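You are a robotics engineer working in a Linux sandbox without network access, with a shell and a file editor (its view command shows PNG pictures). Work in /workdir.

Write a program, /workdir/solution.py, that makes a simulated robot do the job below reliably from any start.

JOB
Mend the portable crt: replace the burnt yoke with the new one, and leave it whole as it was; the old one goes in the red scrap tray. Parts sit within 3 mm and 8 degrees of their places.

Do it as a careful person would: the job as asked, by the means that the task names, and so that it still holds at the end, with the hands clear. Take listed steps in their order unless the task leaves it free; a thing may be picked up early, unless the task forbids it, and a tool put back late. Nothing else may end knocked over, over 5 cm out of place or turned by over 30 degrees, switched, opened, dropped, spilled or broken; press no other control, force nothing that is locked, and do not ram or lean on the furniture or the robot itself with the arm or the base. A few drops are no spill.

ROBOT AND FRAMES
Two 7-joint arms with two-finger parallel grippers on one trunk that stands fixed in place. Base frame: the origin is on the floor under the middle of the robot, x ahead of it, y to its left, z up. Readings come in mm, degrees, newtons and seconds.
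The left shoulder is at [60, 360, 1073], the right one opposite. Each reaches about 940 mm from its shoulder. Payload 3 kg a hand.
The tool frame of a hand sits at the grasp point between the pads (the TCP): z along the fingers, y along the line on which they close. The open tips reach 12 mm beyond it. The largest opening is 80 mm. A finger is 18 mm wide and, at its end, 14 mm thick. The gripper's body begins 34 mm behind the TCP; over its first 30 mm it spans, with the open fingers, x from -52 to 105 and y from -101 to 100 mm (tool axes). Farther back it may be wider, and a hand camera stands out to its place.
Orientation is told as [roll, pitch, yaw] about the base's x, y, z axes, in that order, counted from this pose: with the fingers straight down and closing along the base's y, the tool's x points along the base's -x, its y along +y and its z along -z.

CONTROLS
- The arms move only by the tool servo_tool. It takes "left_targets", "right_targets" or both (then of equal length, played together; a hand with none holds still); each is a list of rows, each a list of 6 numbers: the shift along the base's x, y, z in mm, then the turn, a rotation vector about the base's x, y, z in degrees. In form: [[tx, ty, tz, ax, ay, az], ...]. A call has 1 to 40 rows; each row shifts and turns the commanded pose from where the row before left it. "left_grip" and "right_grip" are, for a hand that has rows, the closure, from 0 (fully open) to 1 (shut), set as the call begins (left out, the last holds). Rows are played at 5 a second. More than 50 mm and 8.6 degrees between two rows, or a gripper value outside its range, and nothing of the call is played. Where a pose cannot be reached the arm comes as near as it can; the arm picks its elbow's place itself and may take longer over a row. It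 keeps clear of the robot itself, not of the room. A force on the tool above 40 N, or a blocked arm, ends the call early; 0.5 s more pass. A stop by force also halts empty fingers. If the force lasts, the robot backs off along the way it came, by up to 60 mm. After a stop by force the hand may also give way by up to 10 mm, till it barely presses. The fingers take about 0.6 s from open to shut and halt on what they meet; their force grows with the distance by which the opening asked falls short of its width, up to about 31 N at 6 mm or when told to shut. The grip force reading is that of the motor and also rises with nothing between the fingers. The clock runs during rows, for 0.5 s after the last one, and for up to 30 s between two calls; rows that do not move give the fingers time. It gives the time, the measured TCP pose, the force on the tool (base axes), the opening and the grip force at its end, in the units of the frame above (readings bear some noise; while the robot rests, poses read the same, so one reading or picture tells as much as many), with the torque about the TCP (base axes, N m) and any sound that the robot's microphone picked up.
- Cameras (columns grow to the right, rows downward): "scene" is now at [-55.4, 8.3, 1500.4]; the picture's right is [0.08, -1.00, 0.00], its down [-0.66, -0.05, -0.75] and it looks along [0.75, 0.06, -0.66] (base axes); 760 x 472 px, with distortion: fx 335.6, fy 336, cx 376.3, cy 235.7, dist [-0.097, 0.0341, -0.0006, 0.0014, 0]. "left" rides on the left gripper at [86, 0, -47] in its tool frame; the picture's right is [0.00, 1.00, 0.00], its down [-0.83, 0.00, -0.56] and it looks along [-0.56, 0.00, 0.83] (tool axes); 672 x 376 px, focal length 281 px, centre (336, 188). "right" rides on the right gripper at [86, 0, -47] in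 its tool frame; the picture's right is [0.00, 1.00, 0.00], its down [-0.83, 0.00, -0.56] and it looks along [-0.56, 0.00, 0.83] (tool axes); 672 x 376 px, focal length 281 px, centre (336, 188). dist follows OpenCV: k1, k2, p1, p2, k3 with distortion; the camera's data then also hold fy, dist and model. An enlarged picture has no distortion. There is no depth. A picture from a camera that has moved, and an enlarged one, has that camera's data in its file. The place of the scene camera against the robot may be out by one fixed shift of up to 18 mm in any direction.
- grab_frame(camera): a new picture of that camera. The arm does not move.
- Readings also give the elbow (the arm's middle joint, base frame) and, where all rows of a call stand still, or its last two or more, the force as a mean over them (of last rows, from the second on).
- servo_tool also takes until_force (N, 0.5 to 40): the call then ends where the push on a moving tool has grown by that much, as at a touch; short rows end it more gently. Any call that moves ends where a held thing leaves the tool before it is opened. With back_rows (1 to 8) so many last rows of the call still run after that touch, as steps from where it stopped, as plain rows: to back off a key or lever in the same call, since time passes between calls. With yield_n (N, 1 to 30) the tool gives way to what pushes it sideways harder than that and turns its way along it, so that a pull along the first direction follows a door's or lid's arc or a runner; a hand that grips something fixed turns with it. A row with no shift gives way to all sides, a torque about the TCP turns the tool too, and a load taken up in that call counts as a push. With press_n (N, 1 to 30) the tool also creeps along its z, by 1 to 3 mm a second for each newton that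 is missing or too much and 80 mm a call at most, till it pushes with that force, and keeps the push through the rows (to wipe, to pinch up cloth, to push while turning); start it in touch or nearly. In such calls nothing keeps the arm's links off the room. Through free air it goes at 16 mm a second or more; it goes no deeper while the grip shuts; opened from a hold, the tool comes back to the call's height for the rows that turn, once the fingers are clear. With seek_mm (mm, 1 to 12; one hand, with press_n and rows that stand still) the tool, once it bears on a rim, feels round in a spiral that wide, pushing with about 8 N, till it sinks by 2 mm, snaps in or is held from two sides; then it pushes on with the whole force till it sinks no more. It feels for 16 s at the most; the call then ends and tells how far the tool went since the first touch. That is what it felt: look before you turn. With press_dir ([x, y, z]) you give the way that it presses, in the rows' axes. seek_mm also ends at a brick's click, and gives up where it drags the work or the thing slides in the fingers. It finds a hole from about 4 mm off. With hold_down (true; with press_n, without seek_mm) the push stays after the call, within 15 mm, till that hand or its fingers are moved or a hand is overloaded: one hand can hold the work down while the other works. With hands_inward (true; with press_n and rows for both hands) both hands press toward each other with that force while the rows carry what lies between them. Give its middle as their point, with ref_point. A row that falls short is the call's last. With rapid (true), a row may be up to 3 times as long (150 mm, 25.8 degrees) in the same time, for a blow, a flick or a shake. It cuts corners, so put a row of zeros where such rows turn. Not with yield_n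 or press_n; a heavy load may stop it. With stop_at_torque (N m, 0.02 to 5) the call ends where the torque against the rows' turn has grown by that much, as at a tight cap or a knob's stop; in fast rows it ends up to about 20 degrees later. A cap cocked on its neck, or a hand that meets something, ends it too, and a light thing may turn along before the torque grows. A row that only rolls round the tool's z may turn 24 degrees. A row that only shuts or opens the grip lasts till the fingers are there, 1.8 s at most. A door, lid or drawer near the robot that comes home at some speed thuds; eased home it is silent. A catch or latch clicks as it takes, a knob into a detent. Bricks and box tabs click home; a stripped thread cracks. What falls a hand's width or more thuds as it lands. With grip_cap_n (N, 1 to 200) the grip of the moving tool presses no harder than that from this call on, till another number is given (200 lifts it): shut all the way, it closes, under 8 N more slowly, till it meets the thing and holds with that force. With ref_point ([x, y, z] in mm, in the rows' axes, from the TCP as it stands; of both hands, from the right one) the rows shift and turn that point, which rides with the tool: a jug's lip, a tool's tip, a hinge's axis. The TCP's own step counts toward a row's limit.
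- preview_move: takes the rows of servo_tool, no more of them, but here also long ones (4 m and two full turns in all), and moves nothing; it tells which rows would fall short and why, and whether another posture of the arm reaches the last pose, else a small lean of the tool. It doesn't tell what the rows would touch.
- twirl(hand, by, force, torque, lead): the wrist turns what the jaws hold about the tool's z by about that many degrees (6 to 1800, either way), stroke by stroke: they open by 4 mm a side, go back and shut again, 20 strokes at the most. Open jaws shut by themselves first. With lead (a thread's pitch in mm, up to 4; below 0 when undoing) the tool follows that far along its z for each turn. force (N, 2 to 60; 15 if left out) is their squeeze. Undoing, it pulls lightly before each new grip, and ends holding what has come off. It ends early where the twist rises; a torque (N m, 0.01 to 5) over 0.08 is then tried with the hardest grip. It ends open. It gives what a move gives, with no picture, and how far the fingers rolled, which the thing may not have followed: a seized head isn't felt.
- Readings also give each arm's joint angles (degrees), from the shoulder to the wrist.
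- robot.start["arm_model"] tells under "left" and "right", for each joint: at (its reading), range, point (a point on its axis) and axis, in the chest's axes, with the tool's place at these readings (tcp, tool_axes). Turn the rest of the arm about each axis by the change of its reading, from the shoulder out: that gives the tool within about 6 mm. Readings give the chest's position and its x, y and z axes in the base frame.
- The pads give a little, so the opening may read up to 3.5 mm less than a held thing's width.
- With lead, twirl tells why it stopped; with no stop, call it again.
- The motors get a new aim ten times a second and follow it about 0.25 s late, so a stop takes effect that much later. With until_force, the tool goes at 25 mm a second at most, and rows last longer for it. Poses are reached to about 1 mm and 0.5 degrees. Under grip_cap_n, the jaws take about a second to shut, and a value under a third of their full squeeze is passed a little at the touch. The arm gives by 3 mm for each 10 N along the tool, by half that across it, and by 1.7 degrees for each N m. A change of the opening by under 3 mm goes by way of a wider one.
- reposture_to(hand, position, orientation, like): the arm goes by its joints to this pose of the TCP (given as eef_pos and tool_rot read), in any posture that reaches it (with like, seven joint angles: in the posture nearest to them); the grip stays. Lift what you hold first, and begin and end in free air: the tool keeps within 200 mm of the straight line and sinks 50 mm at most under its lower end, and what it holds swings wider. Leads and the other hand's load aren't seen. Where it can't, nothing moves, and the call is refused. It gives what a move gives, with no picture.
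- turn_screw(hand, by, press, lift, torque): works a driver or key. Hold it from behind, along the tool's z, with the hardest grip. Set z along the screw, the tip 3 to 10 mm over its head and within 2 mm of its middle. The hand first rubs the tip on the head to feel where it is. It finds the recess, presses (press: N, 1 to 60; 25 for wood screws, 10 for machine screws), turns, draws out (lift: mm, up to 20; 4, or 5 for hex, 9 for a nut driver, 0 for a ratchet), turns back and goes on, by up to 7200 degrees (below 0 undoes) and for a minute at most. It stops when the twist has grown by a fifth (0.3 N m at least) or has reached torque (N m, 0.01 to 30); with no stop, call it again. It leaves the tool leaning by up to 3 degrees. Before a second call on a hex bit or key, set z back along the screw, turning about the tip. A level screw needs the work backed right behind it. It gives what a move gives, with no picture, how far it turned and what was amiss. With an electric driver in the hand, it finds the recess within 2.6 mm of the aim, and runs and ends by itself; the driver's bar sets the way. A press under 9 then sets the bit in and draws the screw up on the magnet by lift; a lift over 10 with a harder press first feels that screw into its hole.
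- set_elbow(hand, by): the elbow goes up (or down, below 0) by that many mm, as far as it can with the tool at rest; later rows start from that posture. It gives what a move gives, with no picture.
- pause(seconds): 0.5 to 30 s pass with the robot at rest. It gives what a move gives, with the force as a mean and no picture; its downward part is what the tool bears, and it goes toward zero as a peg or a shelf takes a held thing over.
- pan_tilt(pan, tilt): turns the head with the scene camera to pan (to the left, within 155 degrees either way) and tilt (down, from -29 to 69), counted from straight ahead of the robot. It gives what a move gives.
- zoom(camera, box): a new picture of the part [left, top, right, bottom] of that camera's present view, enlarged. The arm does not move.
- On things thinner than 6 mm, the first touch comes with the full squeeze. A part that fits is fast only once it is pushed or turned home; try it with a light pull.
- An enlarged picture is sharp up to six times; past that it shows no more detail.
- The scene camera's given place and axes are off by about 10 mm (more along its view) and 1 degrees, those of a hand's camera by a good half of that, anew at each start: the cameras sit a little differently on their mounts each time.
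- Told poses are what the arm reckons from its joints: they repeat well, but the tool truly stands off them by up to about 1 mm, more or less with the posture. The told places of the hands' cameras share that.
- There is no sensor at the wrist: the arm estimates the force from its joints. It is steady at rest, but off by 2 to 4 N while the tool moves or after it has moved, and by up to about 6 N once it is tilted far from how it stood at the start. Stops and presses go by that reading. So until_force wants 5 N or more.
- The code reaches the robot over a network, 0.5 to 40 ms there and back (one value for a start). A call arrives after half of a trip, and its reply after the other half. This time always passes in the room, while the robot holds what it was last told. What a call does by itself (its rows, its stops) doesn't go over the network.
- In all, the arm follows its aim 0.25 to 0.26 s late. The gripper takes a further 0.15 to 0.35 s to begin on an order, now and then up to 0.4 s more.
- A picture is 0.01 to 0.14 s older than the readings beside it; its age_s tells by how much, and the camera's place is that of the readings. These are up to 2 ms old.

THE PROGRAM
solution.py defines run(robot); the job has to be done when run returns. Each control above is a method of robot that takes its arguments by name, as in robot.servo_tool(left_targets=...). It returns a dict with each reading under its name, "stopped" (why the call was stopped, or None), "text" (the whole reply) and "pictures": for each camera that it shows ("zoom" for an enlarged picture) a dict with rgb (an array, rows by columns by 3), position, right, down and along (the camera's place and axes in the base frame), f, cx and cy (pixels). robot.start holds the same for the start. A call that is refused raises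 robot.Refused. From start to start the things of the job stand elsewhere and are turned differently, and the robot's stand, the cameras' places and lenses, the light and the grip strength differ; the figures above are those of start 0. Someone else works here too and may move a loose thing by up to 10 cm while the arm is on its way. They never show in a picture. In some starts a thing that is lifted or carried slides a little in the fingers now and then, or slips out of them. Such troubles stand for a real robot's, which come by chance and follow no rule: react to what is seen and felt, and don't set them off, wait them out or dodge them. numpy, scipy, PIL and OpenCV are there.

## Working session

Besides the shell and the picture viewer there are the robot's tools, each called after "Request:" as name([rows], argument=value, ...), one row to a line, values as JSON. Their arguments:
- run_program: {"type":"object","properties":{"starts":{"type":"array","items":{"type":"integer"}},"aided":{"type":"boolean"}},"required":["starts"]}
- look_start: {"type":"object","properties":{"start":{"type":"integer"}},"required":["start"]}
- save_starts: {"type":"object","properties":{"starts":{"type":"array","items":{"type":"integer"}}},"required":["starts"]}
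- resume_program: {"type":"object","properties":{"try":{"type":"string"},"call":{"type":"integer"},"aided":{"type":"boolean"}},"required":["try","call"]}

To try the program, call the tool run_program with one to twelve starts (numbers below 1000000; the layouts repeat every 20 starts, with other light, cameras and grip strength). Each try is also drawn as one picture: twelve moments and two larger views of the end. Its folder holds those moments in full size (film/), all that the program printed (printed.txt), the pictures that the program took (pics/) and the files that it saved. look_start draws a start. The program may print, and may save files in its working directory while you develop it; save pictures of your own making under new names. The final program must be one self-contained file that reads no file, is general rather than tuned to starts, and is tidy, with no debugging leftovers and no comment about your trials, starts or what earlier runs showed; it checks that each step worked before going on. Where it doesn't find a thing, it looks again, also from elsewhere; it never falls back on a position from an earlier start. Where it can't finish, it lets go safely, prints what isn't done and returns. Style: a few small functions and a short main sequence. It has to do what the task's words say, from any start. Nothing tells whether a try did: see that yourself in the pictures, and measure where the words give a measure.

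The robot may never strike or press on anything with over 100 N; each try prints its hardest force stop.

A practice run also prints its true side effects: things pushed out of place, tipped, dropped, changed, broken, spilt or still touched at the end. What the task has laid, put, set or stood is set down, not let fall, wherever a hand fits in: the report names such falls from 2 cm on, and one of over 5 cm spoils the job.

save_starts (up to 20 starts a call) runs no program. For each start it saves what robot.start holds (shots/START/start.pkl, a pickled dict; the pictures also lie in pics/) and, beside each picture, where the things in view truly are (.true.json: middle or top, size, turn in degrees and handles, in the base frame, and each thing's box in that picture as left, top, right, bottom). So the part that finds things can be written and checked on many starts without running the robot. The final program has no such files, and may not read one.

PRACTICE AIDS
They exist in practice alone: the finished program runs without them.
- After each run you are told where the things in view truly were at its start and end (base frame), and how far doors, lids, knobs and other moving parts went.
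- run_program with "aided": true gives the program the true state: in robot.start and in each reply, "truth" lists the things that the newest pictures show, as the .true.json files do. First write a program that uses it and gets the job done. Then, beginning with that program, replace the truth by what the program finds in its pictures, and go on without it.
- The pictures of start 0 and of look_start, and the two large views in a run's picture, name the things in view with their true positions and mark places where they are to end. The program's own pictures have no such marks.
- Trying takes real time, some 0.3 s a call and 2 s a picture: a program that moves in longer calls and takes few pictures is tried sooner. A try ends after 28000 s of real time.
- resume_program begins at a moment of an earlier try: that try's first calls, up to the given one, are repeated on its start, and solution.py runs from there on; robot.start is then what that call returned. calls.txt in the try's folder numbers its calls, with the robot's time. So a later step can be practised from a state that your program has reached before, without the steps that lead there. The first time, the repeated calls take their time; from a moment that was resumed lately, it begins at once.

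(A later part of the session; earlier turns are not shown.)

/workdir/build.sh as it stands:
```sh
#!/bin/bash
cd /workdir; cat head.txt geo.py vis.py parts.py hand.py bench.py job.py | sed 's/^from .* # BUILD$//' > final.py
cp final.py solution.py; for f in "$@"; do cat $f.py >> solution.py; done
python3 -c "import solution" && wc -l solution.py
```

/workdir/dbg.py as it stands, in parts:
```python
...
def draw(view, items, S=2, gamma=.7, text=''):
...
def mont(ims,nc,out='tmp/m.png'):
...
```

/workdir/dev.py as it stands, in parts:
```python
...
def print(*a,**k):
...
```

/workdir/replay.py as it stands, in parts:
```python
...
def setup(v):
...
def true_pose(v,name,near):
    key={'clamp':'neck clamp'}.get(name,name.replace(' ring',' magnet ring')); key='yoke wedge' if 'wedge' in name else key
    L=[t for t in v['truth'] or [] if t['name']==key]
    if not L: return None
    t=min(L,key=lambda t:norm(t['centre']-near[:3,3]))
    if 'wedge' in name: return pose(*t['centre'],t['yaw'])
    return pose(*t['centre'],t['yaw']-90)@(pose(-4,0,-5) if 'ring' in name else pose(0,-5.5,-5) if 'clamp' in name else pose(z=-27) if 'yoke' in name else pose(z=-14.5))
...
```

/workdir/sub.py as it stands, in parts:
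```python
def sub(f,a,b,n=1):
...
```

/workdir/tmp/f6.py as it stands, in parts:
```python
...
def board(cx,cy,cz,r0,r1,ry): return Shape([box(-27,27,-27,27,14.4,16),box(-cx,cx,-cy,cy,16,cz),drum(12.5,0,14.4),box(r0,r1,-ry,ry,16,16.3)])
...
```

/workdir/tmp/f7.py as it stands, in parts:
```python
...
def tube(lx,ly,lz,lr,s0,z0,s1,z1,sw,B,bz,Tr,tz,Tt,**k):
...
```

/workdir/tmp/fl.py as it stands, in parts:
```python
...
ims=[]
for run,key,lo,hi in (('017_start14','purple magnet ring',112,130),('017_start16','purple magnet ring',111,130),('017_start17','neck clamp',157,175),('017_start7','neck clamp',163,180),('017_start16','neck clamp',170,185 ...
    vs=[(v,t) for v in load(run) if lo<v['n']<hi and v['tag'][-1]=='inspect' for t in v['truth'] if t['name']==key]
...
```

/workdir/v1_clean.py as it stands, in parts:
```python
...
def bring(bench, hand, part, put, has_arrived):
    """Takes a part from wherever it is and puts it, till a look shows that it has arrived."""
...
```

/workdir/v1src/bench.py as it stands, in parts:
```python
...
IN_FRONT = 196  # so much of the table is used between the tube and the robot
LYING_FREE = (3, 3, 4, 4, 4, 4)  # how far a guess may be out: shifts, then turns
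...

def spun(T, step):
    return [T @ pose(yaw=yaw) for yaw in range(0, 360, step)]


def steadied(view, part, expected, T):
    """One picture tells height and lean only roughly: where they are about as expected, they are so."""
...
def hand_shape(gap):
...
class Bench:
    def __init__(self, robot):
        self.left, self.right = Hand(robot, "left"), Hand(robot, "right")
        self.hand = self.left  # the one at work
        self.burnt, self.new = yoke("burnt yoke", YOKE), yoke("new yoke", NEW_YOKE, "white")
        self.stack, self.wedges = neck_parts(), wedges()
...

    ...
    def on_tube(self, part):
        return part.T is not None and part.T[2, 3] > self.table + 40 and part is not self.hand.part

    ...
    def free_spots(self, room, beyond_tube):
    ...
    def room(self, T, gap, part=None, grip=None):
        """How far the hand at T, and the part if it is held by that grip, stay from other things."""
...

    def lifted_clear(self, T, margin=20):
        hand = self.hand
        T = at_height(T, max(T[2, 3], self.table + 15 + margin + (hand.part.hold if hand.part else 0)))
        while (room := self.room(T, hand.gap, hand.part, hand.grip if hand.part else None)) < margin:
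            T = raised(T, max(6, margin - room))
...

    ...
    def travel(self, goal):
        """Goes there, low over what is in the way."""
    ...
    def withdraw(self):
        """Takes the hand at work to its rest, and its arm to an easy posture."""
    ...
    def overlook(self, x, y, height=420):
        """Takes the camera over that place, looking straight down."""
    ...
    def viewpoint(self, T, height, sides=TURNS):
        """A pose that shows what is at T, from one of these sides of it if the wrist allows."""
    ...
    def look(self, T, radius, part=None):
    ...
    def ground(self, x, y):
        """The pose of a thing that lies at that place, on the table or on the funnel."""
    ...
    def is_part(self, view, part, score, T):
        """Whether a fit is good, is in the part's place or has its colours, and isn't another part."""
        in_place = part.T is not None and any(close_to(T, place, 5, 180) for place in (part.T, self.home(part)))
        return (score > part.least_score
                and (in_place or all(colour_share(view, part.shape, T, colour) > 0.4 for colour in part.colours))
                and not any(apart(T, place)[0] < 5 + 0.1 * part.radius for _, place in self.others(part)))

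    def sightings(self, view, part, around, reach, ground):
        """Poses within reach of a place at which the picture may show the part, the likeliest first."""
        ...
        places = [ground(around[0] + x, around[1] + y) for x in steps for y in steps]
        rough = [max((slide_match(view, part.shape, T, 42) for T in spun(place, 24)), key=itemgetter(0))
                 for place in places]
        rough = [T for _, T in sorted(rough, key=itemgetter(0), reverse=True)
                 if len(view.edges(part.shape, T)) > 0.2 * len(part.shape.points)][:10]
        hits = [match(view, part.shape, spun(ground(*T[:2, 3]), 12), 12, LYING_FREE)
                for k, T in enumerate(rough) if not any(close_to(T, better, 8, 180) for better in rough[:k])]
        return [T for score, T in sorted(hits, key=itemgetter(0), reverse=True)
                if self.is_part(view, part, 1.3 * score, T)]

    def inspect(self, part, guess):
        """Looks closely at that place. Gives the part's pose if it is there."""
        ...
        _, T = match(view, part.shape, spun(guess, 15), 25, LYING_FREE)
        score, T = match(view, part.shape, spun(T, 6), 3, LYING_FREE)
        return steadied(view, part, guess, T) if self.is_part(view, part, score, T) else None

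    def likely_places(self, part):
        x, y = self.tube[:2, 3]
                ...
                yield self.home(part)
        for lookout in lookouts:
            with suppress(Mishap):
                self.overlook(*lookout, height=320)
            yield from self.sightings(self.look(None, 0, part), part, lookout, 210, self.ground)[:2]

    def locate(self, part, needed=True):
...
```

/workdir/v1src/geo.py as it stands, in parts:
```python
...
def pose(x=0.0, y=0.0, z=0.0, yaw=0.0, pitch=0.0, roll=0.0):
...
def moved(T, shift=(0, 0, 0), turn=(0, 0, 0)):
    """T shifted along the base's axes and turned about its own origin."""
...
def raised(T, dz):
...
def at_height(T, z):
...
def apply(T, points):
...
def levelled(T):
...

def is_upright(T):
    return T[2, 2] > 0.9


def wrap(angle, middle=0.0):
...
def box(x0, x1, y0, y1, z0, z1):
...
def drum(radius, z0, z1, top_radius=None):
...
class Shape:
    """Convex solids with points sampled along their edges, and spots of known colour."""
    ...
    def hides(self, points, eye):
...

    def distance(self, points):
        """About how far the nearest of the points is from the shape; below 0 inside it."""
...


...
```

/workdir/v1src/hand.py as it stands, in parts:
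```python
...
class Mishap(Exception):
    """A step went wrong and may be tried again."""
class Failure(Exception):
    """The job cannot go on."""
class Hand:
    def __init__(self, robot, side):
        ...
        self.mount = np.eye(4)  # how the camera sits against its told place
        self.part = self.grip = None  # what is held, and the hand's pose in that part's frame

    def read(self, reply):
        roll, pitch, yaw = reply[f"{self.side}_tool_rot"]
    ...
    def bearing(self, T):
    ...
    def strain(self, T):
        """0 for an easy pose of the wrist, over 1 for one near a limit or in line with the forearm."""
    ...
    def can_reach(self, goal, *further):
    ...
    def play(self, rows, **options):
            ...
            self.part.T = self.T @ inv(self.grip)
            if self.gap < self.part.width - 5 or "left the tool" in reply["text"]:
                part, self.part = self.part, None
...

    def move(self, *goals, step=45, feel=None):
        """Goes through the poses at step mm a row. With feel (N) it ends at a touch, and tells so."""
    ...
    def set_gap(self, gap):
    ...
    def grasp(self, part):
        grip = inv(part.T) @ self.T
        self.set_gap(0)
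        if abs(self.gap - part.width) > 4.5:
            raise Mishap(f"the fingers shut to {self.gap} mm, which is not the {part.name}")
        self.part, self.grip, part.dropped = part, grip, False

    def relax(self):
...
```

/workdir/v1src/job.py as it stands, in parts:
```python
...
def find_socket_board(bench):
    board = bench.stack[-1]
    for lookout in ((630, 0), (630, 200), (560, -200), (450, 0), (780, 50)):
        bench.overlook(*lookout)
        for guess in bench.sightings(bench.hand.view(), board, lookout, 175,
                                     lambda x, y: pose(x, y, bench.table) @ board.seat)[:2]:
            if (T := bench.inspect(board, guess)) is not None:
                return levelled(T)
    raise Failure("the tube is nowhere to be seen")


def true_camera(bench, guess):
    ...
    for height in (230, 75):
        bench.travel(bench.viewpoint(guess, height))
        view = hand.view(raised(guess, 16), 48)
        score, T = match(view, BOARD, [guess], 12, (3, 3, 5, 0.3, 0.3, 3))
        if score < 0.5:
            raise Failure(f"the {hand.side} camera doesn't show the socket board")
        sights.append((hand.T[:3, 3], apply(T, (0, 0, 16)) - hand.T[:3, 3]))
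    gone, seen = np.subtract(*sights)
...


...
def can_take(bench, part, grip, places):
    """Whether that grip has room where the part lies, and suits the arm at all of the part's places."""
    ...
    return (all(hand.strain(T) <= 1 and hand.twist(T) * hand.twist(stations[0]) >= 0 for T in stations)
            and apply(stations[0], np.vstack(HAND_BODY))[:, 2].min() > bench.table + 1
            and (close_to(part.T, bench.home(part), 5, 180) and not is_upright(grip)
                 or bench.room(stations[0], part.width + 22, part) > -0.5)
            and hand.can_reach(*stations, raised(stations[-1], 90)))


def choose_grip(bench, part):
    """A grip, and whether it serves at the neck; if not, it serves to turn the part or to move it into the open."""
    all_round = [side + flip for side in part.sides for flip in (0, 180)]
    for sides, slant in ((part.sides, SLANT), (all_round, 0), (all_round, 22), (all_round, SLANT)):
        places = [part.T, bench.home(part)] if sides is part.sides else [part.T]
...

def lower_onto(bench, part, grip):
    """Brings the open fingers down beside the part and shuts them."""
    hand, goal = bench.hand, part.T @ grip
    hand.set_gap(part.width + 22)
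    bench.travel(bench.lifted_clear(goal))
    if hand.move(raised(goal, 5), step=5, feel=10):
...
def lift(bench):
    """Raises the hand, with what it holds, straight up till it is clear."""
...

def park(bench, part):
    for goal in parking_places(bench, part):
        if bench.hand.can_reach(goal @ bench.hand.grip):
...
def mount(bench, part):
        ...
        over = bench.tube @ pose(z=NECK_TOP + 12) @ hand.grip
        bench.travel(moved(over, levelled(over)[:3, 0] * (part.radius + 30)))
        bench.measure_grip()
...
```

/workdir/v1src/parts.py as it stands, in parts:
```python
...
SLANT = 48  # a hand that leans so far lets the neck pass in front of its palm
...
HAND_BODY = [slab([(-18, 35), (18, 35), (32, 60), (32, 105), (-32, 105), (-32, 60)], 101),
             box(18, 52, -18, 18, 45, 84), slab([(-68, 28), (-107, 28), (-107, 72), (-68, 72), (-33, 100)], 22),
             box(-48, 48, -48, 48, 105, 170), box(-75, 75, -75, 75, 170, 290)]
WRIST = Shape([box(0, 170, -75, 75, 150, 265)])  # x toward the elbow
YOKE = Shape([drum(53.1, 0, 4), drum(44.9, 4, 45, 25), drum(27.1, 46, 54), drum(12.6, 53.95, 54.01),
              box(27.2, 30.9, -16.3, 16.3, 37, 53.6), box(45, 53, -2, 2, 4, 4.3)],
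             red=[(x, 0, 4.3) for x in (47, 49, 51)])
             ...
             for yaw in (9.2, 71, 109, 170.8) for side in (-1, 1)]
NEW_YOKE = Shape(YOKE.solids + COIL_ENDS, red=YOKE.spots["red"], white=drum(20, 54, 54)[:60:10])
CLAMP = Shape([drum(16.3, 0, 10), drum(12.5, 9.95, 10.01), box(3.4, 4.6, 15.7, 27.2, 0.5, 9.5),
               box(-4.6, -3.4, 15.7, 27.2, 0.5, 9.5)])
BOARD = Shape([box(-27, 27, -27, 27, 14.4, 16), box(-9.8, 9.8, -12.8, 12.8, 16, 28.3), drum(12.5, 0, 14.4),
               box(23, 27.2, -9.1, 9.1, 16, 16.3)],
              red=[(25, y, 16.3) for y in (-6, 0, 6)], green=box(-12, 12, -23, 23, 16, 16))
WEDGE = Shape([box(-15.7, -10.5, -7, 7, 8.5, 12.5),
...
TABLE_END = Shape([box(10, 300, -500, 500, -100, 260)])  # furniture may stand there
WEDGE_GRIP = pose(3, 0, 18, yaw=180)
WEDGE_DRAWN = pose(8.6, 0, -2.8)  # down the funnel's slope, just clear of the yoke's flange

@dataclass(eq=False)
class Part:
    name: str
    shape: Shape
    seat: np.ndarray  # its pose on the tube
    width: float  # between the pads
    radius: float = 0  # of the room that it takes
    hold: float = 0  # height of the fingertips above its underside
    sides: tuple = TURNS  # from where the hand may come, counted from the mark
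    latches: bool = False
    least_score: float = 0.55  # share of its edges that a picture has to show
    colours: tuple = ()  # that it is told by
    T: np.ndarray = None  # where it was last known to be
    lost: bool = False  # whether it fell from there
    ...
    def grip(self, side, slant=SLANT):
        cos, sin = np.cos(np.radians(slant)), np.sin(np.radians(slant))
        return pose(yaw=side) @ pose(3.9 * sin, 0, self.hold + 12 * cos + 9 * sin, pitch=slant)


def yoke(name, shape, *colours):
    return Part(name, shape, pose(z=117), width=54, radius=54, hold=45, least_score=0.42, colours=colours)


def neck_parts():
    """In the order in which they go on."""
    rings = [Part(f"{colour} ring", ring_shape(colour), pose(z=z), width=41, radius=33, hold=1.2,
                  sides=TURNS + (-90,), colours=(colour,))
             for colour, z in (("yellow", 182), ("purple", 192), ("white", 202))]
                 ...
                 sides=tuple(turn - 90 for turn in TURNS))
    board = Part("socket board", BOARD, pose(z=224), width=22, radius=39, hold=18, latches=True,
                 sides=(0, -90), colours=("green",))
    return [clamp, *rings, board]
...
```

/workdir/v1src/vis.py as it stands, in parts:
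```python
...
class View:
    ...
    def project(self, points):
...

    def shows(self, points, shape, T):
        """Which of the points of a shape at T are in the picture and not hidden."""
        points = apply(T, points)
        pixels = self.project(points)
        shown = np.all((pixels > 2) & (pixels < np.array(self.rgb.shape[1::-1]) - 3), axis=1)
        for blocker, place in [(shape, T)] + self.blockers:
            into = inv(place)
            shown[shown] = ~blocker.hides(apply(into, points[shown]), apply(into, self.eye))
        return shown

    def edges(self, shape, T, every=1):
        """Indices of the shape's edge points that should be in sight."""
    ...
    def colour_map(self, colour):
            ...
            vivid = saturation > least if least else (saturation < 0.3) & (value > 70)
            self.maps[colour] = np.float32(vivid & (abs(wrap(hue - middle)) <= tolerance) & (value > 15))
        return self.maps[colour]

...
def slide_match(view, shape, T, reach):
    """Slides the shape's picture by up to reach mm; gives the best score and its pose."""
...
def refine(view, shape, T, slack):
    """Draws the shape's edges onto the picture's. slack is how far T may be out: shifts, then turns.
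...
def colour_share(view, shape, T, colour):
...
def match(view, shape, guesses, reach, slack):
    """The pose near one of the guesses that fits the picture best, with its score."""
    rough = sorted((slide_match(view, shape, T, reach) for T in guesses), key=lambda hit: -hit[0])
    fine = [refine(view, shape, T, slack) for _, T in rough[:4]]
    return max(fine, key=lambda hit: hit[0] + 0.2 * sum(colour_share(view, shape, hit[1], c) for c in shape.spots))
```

```bash
cd /workdir; python3 - <<'E'
from sub import sub
# ---- geo
sub('geo.py','''def is_upright(T):
    return T[2, 2] > 0.9
''','''def tilt_of(T):
    return np.degrees(np.arccos(np.clip(T[2, 2], -1, 1)))


def is_upright(T):
    return tilt_of(T) < 26


def spun(T, step):
    return [T @ pose(yaw=yaw) for yaw in range(0, 360, step)]
''')
sub('bench.py','''def spun(T, step):
    return [T @ pose(yaw=yaw) for yaw in range(0, 360, step)]


''','')
sub('geo.py','''    def distance(self, points):''','''    def lowest(self, T):
        return apply(T, self.points)[:, 2].min()

    def distance(self, points):''')
# ---- vis
sub('vis.py','''            self.maps[colour] = np.float32(vivid & (abs(wrap(hue - middle)) <= tolerance) & (value > 15))
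''','''            fits = vivid & (abs(wrap(hue - middle)) <= tolerance) & (value > 15)
            glare = self.smooth.min(axis=2) > 235
            self.maps[colour] = np.float32(np.maximum(fits, 0.35 * glare))
''')
# ---- parts
sub('parts.py','''red=YOKE.spots["red"], white=drum(20, 54, 54)[:60:10])''','''red=YOKE.spots["red"],
                 white=[*drum(20, 54, 54)[:60:10], *drum(45, 0, 0)[:96:16], *drum(27.2, 50, 50)[:80:10]])''')
sub('parts.py','''              red=[(25, y, 16.3) for y in (-6, 0, 6)], green=box(-12, 12, -23, 23, 16, 16))''',
'''              red=[(25, y, z) for y in (-6, 0, 6) for z in (14.3, 16.3)], green=box(-12, 12, -23, 23, 16, 16),
              white=drum(9.5, 0, 0)[:32:8])''')
sub('parts.py','''@dataclass(eq=False)
class Part:''','''@dataclass
class Tumble:
    """A way in which a part may lie after a fall, and how it is taken then."""
    tilt: float
    grip: np.ndarray
    step: int  # the grip serves all round the part, at every so many degrees
    width: float


@dataclass(eq=False)
class Part:''')
sub('parts.py','''    colours: tuple = ()  # that it is told by
''','''    colours: tuple = ()  # of which it shows one at least
    tilts: tuple = (0, 22, 45)  # at which it is looked for after a fall
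    tumbles: tuple = ()
''')
sub('parts.py','''self.hold + 12 * cos + 9 * sin, pitch=slant)
''','''self.hold + 12 * cos + 9 * sin, pitch=slant)

    def tumble(self):
        return next((tumble for tumble in self.tumbles if abs(tilt_of(self.T) - tumble.tilt) < 32), None)

    def lying(self, ground, tilt, step):
        """Its poses on that ground with its axis tilted so far, in one direction after the other."""
        T = pose(pitch=tilt)
        T = raised(T, max(0, -self.shape.lowest(T)))
        return [place @ T for place in spun(ground, step)]
''')
sub('parts.py','''    return Part(name, shape, pose(z=117), width=54, radius=54, hold=45, least_score=0.42, colours=colours)
''','''    tumbles = (Tumble(57, pose(z=50, pitch=SLANT), 10, 58), Tumble(117, pose(z=50, pitch=-94), 10, 58),
               Tumble(180, pose(0, 43, 2, pitch=SLANT - 180), 30, 20))
    return Part(name, shape, pose(z=117), width=54, radius=54, hold=45, least_score=0.42, colours=colours,
                tilts=(0, 25, 50, 115, 180), tumbles=tumbles)
''')
sub('parts.py','''                 sides=(0, -90), colours=("green",))''','''                 sides=(0, -90), colours=("green", "white"), tilts=(0, 35, 150, 180),
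                 tumbles=(Tumble(165, pose(-20, 0, 15, pitch=SLANT - 180), 90, 54),))''')
# ---- hand
sub('hand.py','''        self.part = self.grip = None  # what is held, and the hand's pose in that part's frame
''','''        self.part = self.grip = None  # what is held, and the hand's pose in that part's frame
        self.held_gap = 0
''')
sub('hand.py','self.gap < self.part.width - 5 or','self.gap < 0.85 * self.held_gap - 2 or')
sub('hand.py','''        grip = inv(part.T) @ self.T
        self.set_gap(0)
        if abs(self.gap - part.width) > 4.5:
            raise Mishap(f"the fingers shut to {self.gap} mm, which is not the {part.name}")
        self.part, self.grip, part.dropped = part, grip, False
''','''        grip, tumble = inv(part.T) @ self.T, part.tumble()
        self.set_gap(0)
        if abs(self.gap - (tumble or part).width) > (7 if tumble else 4.5):
            raise Mishap(f"the fingers shut to {self.gap} mm, which is not the {part.name}")
        self.part, self.grip, self.held_gap, part.dropped = part, grip, self.gap, False
''')
# ---- bench
sub('bench.py','part.T[2, 3] > self.table + 40 and','part.T[2, 3] > self.table + 70 and')
sub('bench.py','''    def lifted_clear(self, T, margin=20):
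        hand = self.hand
        T = at_height(T, max(T[2, 3], self.table + 15 + margin + (hand.part.hold if hand.part else 0)))
''','''    def over_table(self, T):
        """How far the hand at T, and what it holds, are above the table."""
        hand = self.hand
        load = hand.part.shape.lowest(T @ inv(hand.grip)) if hand.part else np.inf
        return min(hand_shape(round(hand.gap)).lowest(T), load) - self.table

    def lifted_clear(self, T, margin=20):
        hand = self.hand
        T = raised(T, max(0, margin + 2 - self.over_table(T)))
''')
sub('bench.py','''        return (score > part.least_score
                and (in_place or all(colour_share(view, part.shape, T, colour) > 0.4 for colour in part.colours))
''','''        coloured = max((colour_share(view, part.shape, T, colour) for colour in part.colours), default=1) > 0.4
        return (score > part.least_score and (in_place or coloured)
''')
sub('bench.py','def sightings(self, view, part, around, reach, ground):','def sightings(self, view, part, around, reach, ground, tilts=(0,)):')
sub('bench.py','''        rough = [max((slide_match(view, part.shape, T, 42) for T in spun(place, 24)), key=itemgetter(0))
                 for place in places]
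        rough = [T for _, T in sorted(rough, key=itemgetter(0), reverse=True)
                 if len(view.edges(part.shape, T)) > 0.2 * len(part.shape.points)][:10]
        hits = [match(view, part.shape, spun(ground(*T[:2, 3]), 12), 12, LYING_FREE)
                for k, T in enumerate(rough) if not any(close_to(T, better, 8, 180) for better in rough[:k])]
        return [T for score, T in sorted(hits, key=itemgetter(0), reverse=True)
                if self.is_part(view, part, 1.3 * score, T)]
''','''        rough = [max((slide_match(view, part.shape, T, 42) + (tilt,) for T in part.lying(place, tilt, 24)),
                     key=itemgetter(0)) for place in places for tilt in tilts]
        rough = [(T, tilt) for _, T, tilt in sorted(rough, key=itemgetter(0), reverse=True)
                 if len(view.edges(part.shape, T)) > 0.2 * len(part.shape.points)][:6 + 4 * len(tilts)]
        hits = [match(view, part.shape, part.lying(ground(*T[:2, 3]), tilt, 12), 12, LYING_FREE)
                for k, (T, tilt) in enumerate(rough)
                if not any(tilt == other and close_to(T, better, 8, 180) for better, other in rough[:k])]
        return [T for score, T in sorted(hits, key=itemgetter(0), reverse=True)
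                if self.is_part(view, part, 1.3 * score, T)]
''')
sub('bench.py','''        score, T = match(view, part.shape, spun(T, 6), 3, LYING_FREE)
''','''        if part.dropped:
            leans = [moved(T, turn=(x, y, 0)) for x, y in product((-10, 0, 10), repeat=2)]
            _, T = match(view, part.shape, leans, 10, LYING_FREE)
        score, T = match(view, part.shape, spun(T, 6), 3, LYING_FREE)
''')
sub('bench.py','''        for lookout in lookouts:
            with suppress(Mishap):
                self.overlook(*lookout, height=320)
            yield from self.sightings(self.look(None, 0, part), part, lookout, 210, self.ground)[:2]
''','''        for count, lookout in enumerate(lookouts):
            with suppress(Mishap):
                self.overlook(*lookout, height=320)
            tilts = part.tilts if part.dropped or count else (0,)
            yield from self.sightings(self.look(None, 0, part), part, lookout, 210, self.ground, tilts)[:3]
''')
# ---- job
sub('job.py','''    for lookout in ((630, 0), (630, 200), (560, -200), (450, 0), (780, 50)):
        bench.overlook(*lookout)
        for guess in bench.sightings(bench.hand.view(), board, lookout, 175,
                                     lambda x, y: pose(x, y, bench.table) @ board.seat)[:2]:
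            if (T := bench.inspect(board, guess)) is not None:
                return levelled(T)
''','''    for lookout in ((630, 0), (530, 60), (720, 70), (580, -100), (630, 220), (430, -50)):
        with suppress(Mishap):
            bench.overlook(*lookout)
            for guess in bench.sightings(bench.hand.view(), board, lookout, 175,
                                         lambda x, y: pose(x, y, bench.table) @ board.seat)[:2]:
                if (T := bench.inspect(board, guess)) is not None:
                    return levelled(T)
        bench.withdraw()
''')
sub('job.py','''        bench.travel(bench.viewpoint(guess, height))
        view = hand.view(raised(guess, 16), 48)
        score, T = match(view, BOARD, [guess], 12, (3, 3, 5, 0.3, 0.3, 3))
        if score < 0.5:
            raise Failure(f"the {hand.side} camera doesn't show the socket board")
''','''        for side in (0, 28 * hand.outward, 56 * hand.outward):
            bench.travel(bench.viewpoint(guess @ pose(yaw=side), height))
            view = hand.view(raised(guess, 16), 48)
            score, T = match(view, BOARD, [guess], 12, (3, 3, 5, 0.3, 0.3, 3))
            if score > 0.5:
                break
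        else:
            raise Failure(f"the {hand.side} camera doesn't show the socket board")
''')
sub('job.py','''            and apply(stations[0], np.vstack(HAND_BODY))[:, 2].min() > bench.table + 1
''','''            and abs(stations[0][2, 1]) < 0.35
            and apply(stations[0], np.vstack(HAND_BODY))[:, 2].min() > bench.table + 1
''')
sub('job.py','''    all_round = [side + flip for side in part.sides for flip in (0, 180)]
''','''    if tumble := part.tumble():
        grips = [turn @ tumble.grip @ pose(z=5) for turn in spun(pose(), tumble.step)]
        for grip in sorted(grips, key=lambda grip: 4 * abs((part.T @ grip)[2, 1]) + bench.hand.strain(part.T @ grip)):
            if can_take(bench, part, grip, [part.T]):
                return grip, False
        raise Mishap(f"there is no way to right the {part.name}")
    all_round = [side + flip for side in part.sides for flip in (0, 180)]
''')
sub('job.py','''                 or bench.room(stations[0], part.width + 22, part) > -0.5)''','''                 or bench.room(stations[0], (part.tumble() or part).width + 22, part) > -0.5)''')
sub('job.py','''    hand.set_gap(part.width + 22)
    bench.travel(bench.lifted_clear(goal))''','''    hand.set_gap((part.tumble() or part).width + 22)
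    bench.travel(bench.lifted_clear(goal))''')
sub('job.py','''def park(bench, part):
''','''def tip_upright(bench, part):
    """Swings a tumbled part over, sets it on its edge past its balance, and lets it settle."""
    hand, spots = bench.hand, bench.free_spots(25, 100)
    for (x, y, _), twist in product(spots[np.argsort(-spots[:, 2])], (-85, 85)):
        goal = pose(yaw=hand.bearing(pose(x, y)) + twist * hand.outward, pitch=-52) @ inv(hand.grip)
        goal = moved(goal, (x, y, bench.table) - goal[:3, 3]) @ hand.grip
        goal = raised(goal, 3 - bench.over_table(goal))
        if bench.room(goal, 80, part, hand.grip) > 8 and hand.can_reach(goal):
            bench.travel(bench.lifted_clear(goal))
            hand.move(goal, step=2, feel=8)
            hand.set_gap(80)
            part.lost = part.dropped = True
            hand.move(hand.T @ pose(z=60), step=4)
            return
    raise Mishap(f"there is no room to right the {part.name}")


def park(bench, part):
    if tilt_of(bench.hand.grip) > 75:
        return tip_upright(bench, part)
''')
sub('job.py','''        bench.travel(moved(over, levelled(over)[:3, 0] * (part.radius + 30)))''','''        bench.travel(moved(over, (-30, part.radius + 24, 0)))''')
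sub('job.py','''            lower_onto(bench, part, grip)
            lift(bench)
            (park if put is mount and not for_neck else put)(bench, part)
''','''            lower_onto(bench, part, grip)
            lift(bench)
            (park if put is mount and not for_neck or tilt_of(grip) > 75 else put)(bench, part)
''')
E
./build.sh dev; cat > tmp/far.py <<'E'
import sys,time; sys.path.insert(0,'/workdir')
from replay import *
from multiprocessing import Pool
cv2.setNumThreads(1)
def job(a):
    run,n,name=a; V=load(run)
    v=next(v for v in V if v['n']>n and v['tag'][-1] in('likely_places',) )
    b=setup(v); p=next(p for p in b.parts if p.name==name); p.T=None; t=time.time()
    w=b.look(None,0,p); S=b.sightings(w,p,v['H'][:2,3],210,b.ground,p.tilts)
    key={'clamp':'neck clamp'}.get(name,name.replace(' ring',' magnet ring')); tr=[t for t in v['truth'] if t['name']==key]
    s=f"{run} {v['n']} {name} {time.time()-t:.0f}s true {[(t['centre'],t['tilt']) for t in tr]}\n"+''.join(f"    {refine(w,p.shape,T,[.01]*6)[0]:.2f} {apply(T,p.shape.middle).round()} tilt {tilt_of(T):.0f}\n" for T in S[:4])
    im=draw(w,[(p.shape,T) for T in S[:1]],3); u=w.project(np.array(tr[0]['centre'],float))*3 if tr else (900,500)
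    return s,cv2.getRectSubPix(im,(400,400),tuple(map(float,u)))
A=[('017_start14',143,'yellow ring'),('017_start15',53,'socket board'),('017_start16',53,'socket board'),('017_start16',322,'new yoke'),('017_start17',157,'clamp'),('017_start18',240,'burnt yoke'),('017_start3',54,'socket board'),('017_start7',132,'yellow ring')]
with Pool(4) as P: R=P.map(job,A)
print(''.join(r[0] for r in R)); mont([r[1] for r in R],4)
E
nproc; OMP_NUM_THREADS=1 python3 tmp/far.py
```

```text
1315 solution.py
2
017_start14 151 yellow ring 36s true [([685.0, 229.0, 759.0], 44)]
    0.56 [655. 209. 751.] tilt 17
017_start15 61 socket board 51s true [([602.0, 197.0, 760.0], 180)]
    0.85 [603. 197. 757.] tilt 179
    0.67 [602. 195. 758.] tilt 156
    0.51 [375.  23. 757.] tilt 153
    0.49 [371.  30. 754.] tilt 179
017_start16 61 socket board 54s true [([606.0, 250.0, 764.0], 26)]
    0.75 [606. 251. 761.] tilt 26
    0.69 [606. 250. 763.] tilt 167
    0.65 [606. 249. 764.] tilt 154
    0.60 [606. 250. 761.] tilt 171
017_start16 330 new yoke 129s true [([530.0, 230.0, 773.0], 180)]
017_start17 165 clamp 27s true [([721.0, 180.0, 750.0], 18)]
    0.84 [461.  80. 754.] tilt 49
    0.55 [899. 247. 752.] tilt 23
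    0.53 [721. 178. 748.] tilt 6
    0.50 [904. 254. 756.] tilt 36
017_start18 248 burnt yoke 64s true [([677.0, -155.0, 799.0], 53)]
017_start3 62 socket board 60s true [([655.0, 111.0, 754.0], 180)]
    0.87 [655. 111. 756.] tilt 179
    0.71 [656. 112. 758.] tilt 161
    0.71 [656. 112. 757.] tilt 161
    0.51 [421. 245. 754.] tilt 177
017_start7 140 yellow ring 43s true [([603.0, 229.0, 745.0], 0)]
    0.67 [603. 231. 750.] tilt 9
    0.66 [603. 229. 745.] tilt 3
    0.52 [605. 236. 754.] tilt 39
    0.46 [585. 155. 758.] tilt 51
```

View /workdir/tmp/m.png

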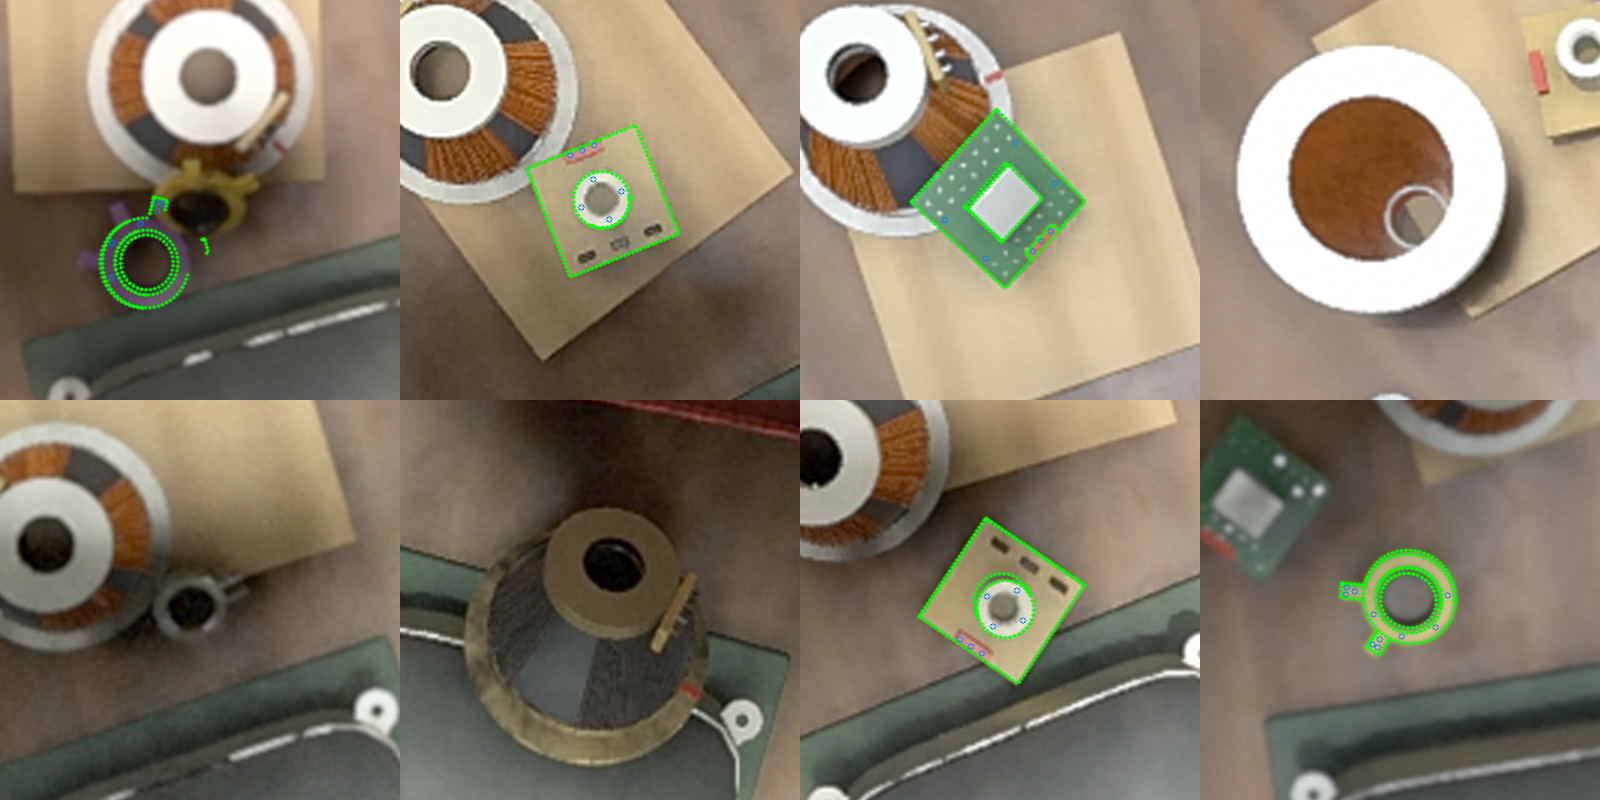

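```bash
cd /workdir; python3 - <<'E'
from sub import sub
sub('parts.py','''drum(12.6, 53.95, 54.01),
              box(27.2''','''drum(12.6, 53.95, 54.01),
              drum(32.7, -0.01, 0.05), box(27.2''')
sub('vis.py','''    def shows(self, points, shape, T):
        """Which of the points of a shape at T are in the picture and not hidden."""
        points = apply(T, points)
        pixels = self.project(points)
        shown = np.all((pixels > 2) & (pixels < np.array(self.rgb.shape[1::-1]) - 3), axis=1)
        for blocker, place in [(shape, T)] + self.blockers:
            into = inv(place)
            shown[shown] = ~blocker.hides(apply(into, points[shown]), apply(into, self.eye))
        return shown
''','''    def in_sight(self, points, *more_blockers):
        pixels = self.project(points)
        shown = np.all((pixels > 2) & (pixels < np.array(self.rgb.shape[1::-1]) - 3), axis=1)
        for blocker, place in [*more_blockers, *self.blockers]:
            into = inv(place)
            shown[shown] = ~blocker.hides(apply(into, points[shown]), apply(into, self.eye))
        return shown

    def shows(self, points, shape, T):
        """Which of the points of a shape at T are in the picture and not hidden."""
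        return self.in_sight(apply(T, points), (shape, T))
''')
sub('vis.py','''    rough = sorted((slide_match(view, shape, T, reach) for T in guesses), key=lambda hit: -hit[0])
    fine = [refine(view, shape, T, slack) for _, T in rough[:4]]
    return max(fine, key=lambda hit: hit[0] + 0.2 * sum(colour_share(view, shape, hit[1], c) for c in shape.spots))
''','''    rough = sorted((slide_match(view, shape, T, reach) for T in guesses), key=itemgetter(0), reverse=True)
    fine = [refine(view, shape, T, slack) for _, T in rough[:4]]
    return max(fine, key=lambda hit: hit[0] + 0.2 * sum(colour_share(view, shape, hit[1], c) for c in shape.spots))


def best_of_each_place(hits):
    kept = []
    for score, T in sorted(hits, key=itemgetter(0), reverse=True):
        if not any(close_to(T, better, 15, 180) for _, better in kept):
            kept.append((score, T))
    return kept
''')
s=open('bench.py').read(); a=s.index('        rough = [max((slide_match'); b=s.index('    def inspect')
s=s[:a]+'''        shape, hits = part.shape, []
        for tilt in tilts:
            rough = [max((slide_match(view, shape, T, 42) for T in part.lying(place, tilt, 24)), key=itemgetter(0))
                     for place in places]
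            rough = [T for _, T in best_of_each_place(rough) if view.in_sight(apply(T, shape.points)).mean() > 0.5]
            for T in rough[:6]:
                _, T = match(view, shape, part.lying(ground(*T[:2, 3]), tilt, 12), 12, LYING_FREE)
                hits.append(match(view, shape, spun(T, 15), 3, LYING_FREE))
        return [T for _, T in best_of_each_place((score, T) for score, T in hits
                                                 if self.is_part(view, part, 1.3 * score, T))]

'''+s[b:]
open('bench.py','w').write(s)
sub('bench.py','''            tilts = part.tilts if part.dropped or count else (0,)
            yield from self.sightings(self.look(None, 0, part), part, lookout, 210, self.ground, tilts)[:3]
''','''            view, tilts = self.look(None, 0, part), part.tilts if part.dropped or count else (0,)
            view.blockers += [*self.fixtures.values(), (OFF_TABLE, pose(x - IN_FRONT, y, self.table))]
            yield from self.sightings(view, part, lookout, 210, self.ground, tilts)[:3]
''')
sub('parts.py','WEDGE_GRIP =','OFF_TABLE = Shape([box(-400, -25, -700, 700, -10, 50)])\nWEDGE_GRIP =')
sub('tmp/far.py',"w=b.look(None,0,p);","w=b.look(None,0,p); w.blockers+=[*b.fixtures.values(),(OFF_TABLE,pose(b.tube[0,3]-IN_FRONT,b.tube[1,3],b.table))];")
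sub('tmp/far.py','Pool(4)','Pool(2)')
E
OMP_NUM_THREADS=1 python3 tmp/far.py
```

```text
017_start14 151 yellow ring 30s true [([685.0, 229.0, 759.0], 44)]
    0.44 [686. 230. 763.] tilt 47
017_start15 61 socket board 43s true [([602.0, 197.0, 760.0], 180)]
    0.85 [603. 197. 758.] tilt 179
    0.56 [673.  61. 754.] tilt 174
    0.50 [656.  61. 757.] tilt 43
    0.50 [835.  48. 757.] tilt 156
017_start16 61 socket board 36s true [([606.0, 250.0, 764.0], 26)]
    0.79 [606. 250. 761.] tilt 21
    0.70 [606. 249. 765.] tilt 166
    0.61 [775. 227. 774.] tilt 151
    0.60 [669.  58. 755.] tilt 3
017_start16 330 new yoke 117s true [([530.0, 230.0, 773.0], 180)]
    0.89 [529. 230. 773.] tilt 179
017_start17 165 clamp 16s true [([721.0, 180.0, 750.0], 18)]
    0.66 [895. 253. 754.] tilt 24
    0.53 [721. 178. 749.] tilt 9
    0.53 [920. 453. 752.] tilt 28
    0.49 [605.  98. 754.] tilt 51
017_start18 248 burnt yoke 78s true [([677.0, -155.0, 799.0], 53)]
    0.57 [ 677. -155.  799.] tilt 54
    0.50 [ 692. -374.  777.] tilt 107
    0.50 [ 540. -514.  788.] tilt 116
    0.36 [ 535. -149.  777.] tilt 116
017_start3 62 socket board 39s true [([655.0, 111.0, 754.0], 180)]
    0.87 [655. 111. 756.] tilt 180
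    0.55 [722.  57. 755.] tilt 171
    0.53 [558.  61. 752.] tilt 177
    0.52 [420. 245. 755.] tilt 175
017_start7 140 yellow ring 26s true [([603.0, 229.0, 745.0], 0)]
    0.66 [603. 230. 747.] tilt 4
```

View /workdir/tmp/m.png

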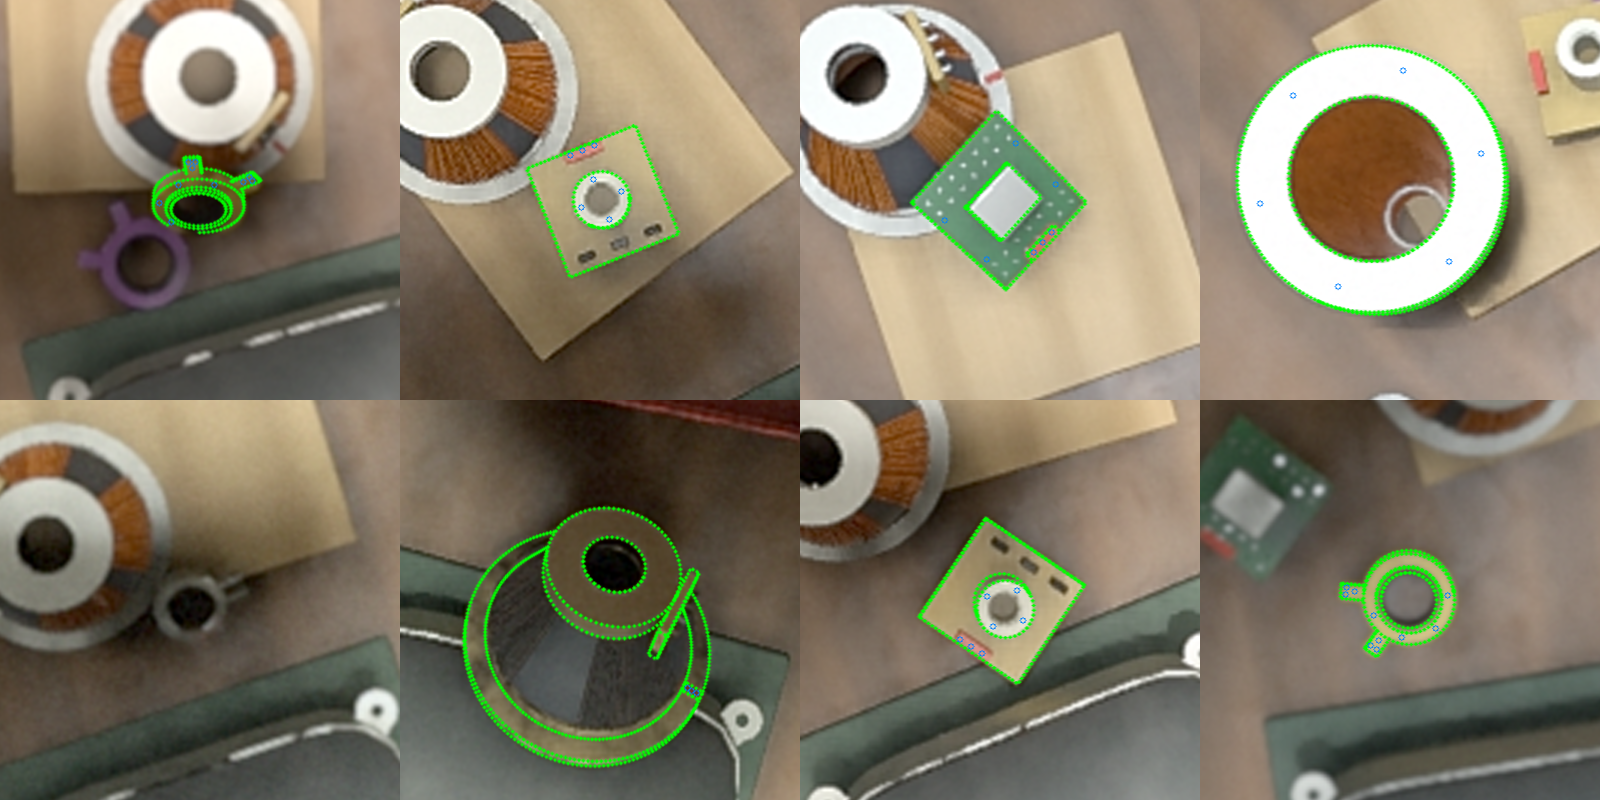

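```bash
cd /workdir; cat > tumble.py <<'E'

# ======== dev: tip parts over again and again
RNG=np.random.default_rng(int(time.time()*1000)%2**31)
class Enough(Exception): pass
def throw(bench,part,pitch,twists):
    hand=bench.hand; spots=bench.free_spots(55,60); spots=spots[spots[:,0]>bench.tube[0,3]-70]
    for k in RNG.permutation(len(spots)):
        x,y,_=spots[k]; T=pose(x,y,bench.table,hand.bearing(pose(x,y))+RNG.choice(twists),pitch=pitch); T=raised(T,8-bench.over_table(T))
        if bench.room(T,80,part,hand.grip)>8 and hand.can_reach(T):
            bench.travel(bench.lifted_clear(T)); hand.move(T,step=5); hand.set_gap(80); hand.move(hand.T@pose(z=60),step=10)
            part.lost=part.dropped=True; raise Mishap(f'the {part.name} slipped (thrown)')
    raise Mishap('no throw')
def mount(bench,part):
    ST['k']+=1
    if ST['k']>3: park(bench,part); raise Enough
    throw(bench,part,-52,(-100,-70,-40,40,70,100))
_tip=tip_upright
def tip_upright(bench,part):
    log('!!! tip',part.name,round(tilt_of(part.T)))
    if 'yoke' in part.name and tilt_of(part.T)<140 and ST['k']==2 and not ST.get('flip'):
        ST['flip']=1; throw(bench,part,62,(-110,))
    _tip(bench,part)
def again(bench,part):
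    ST['k']=0
    with suppress(Enough): bring(bench,bench.left,part,mount,lambda *a:False)
def steps(bench):
    P=[bench.new,bench.stack[-1]]
    for part in P[::RNG.choice((1,-1))]: yield part.name,partial(again,bench,part)
TRIES=16
E
./build.sh dev tumble
```

```text
1357 solution.py
```

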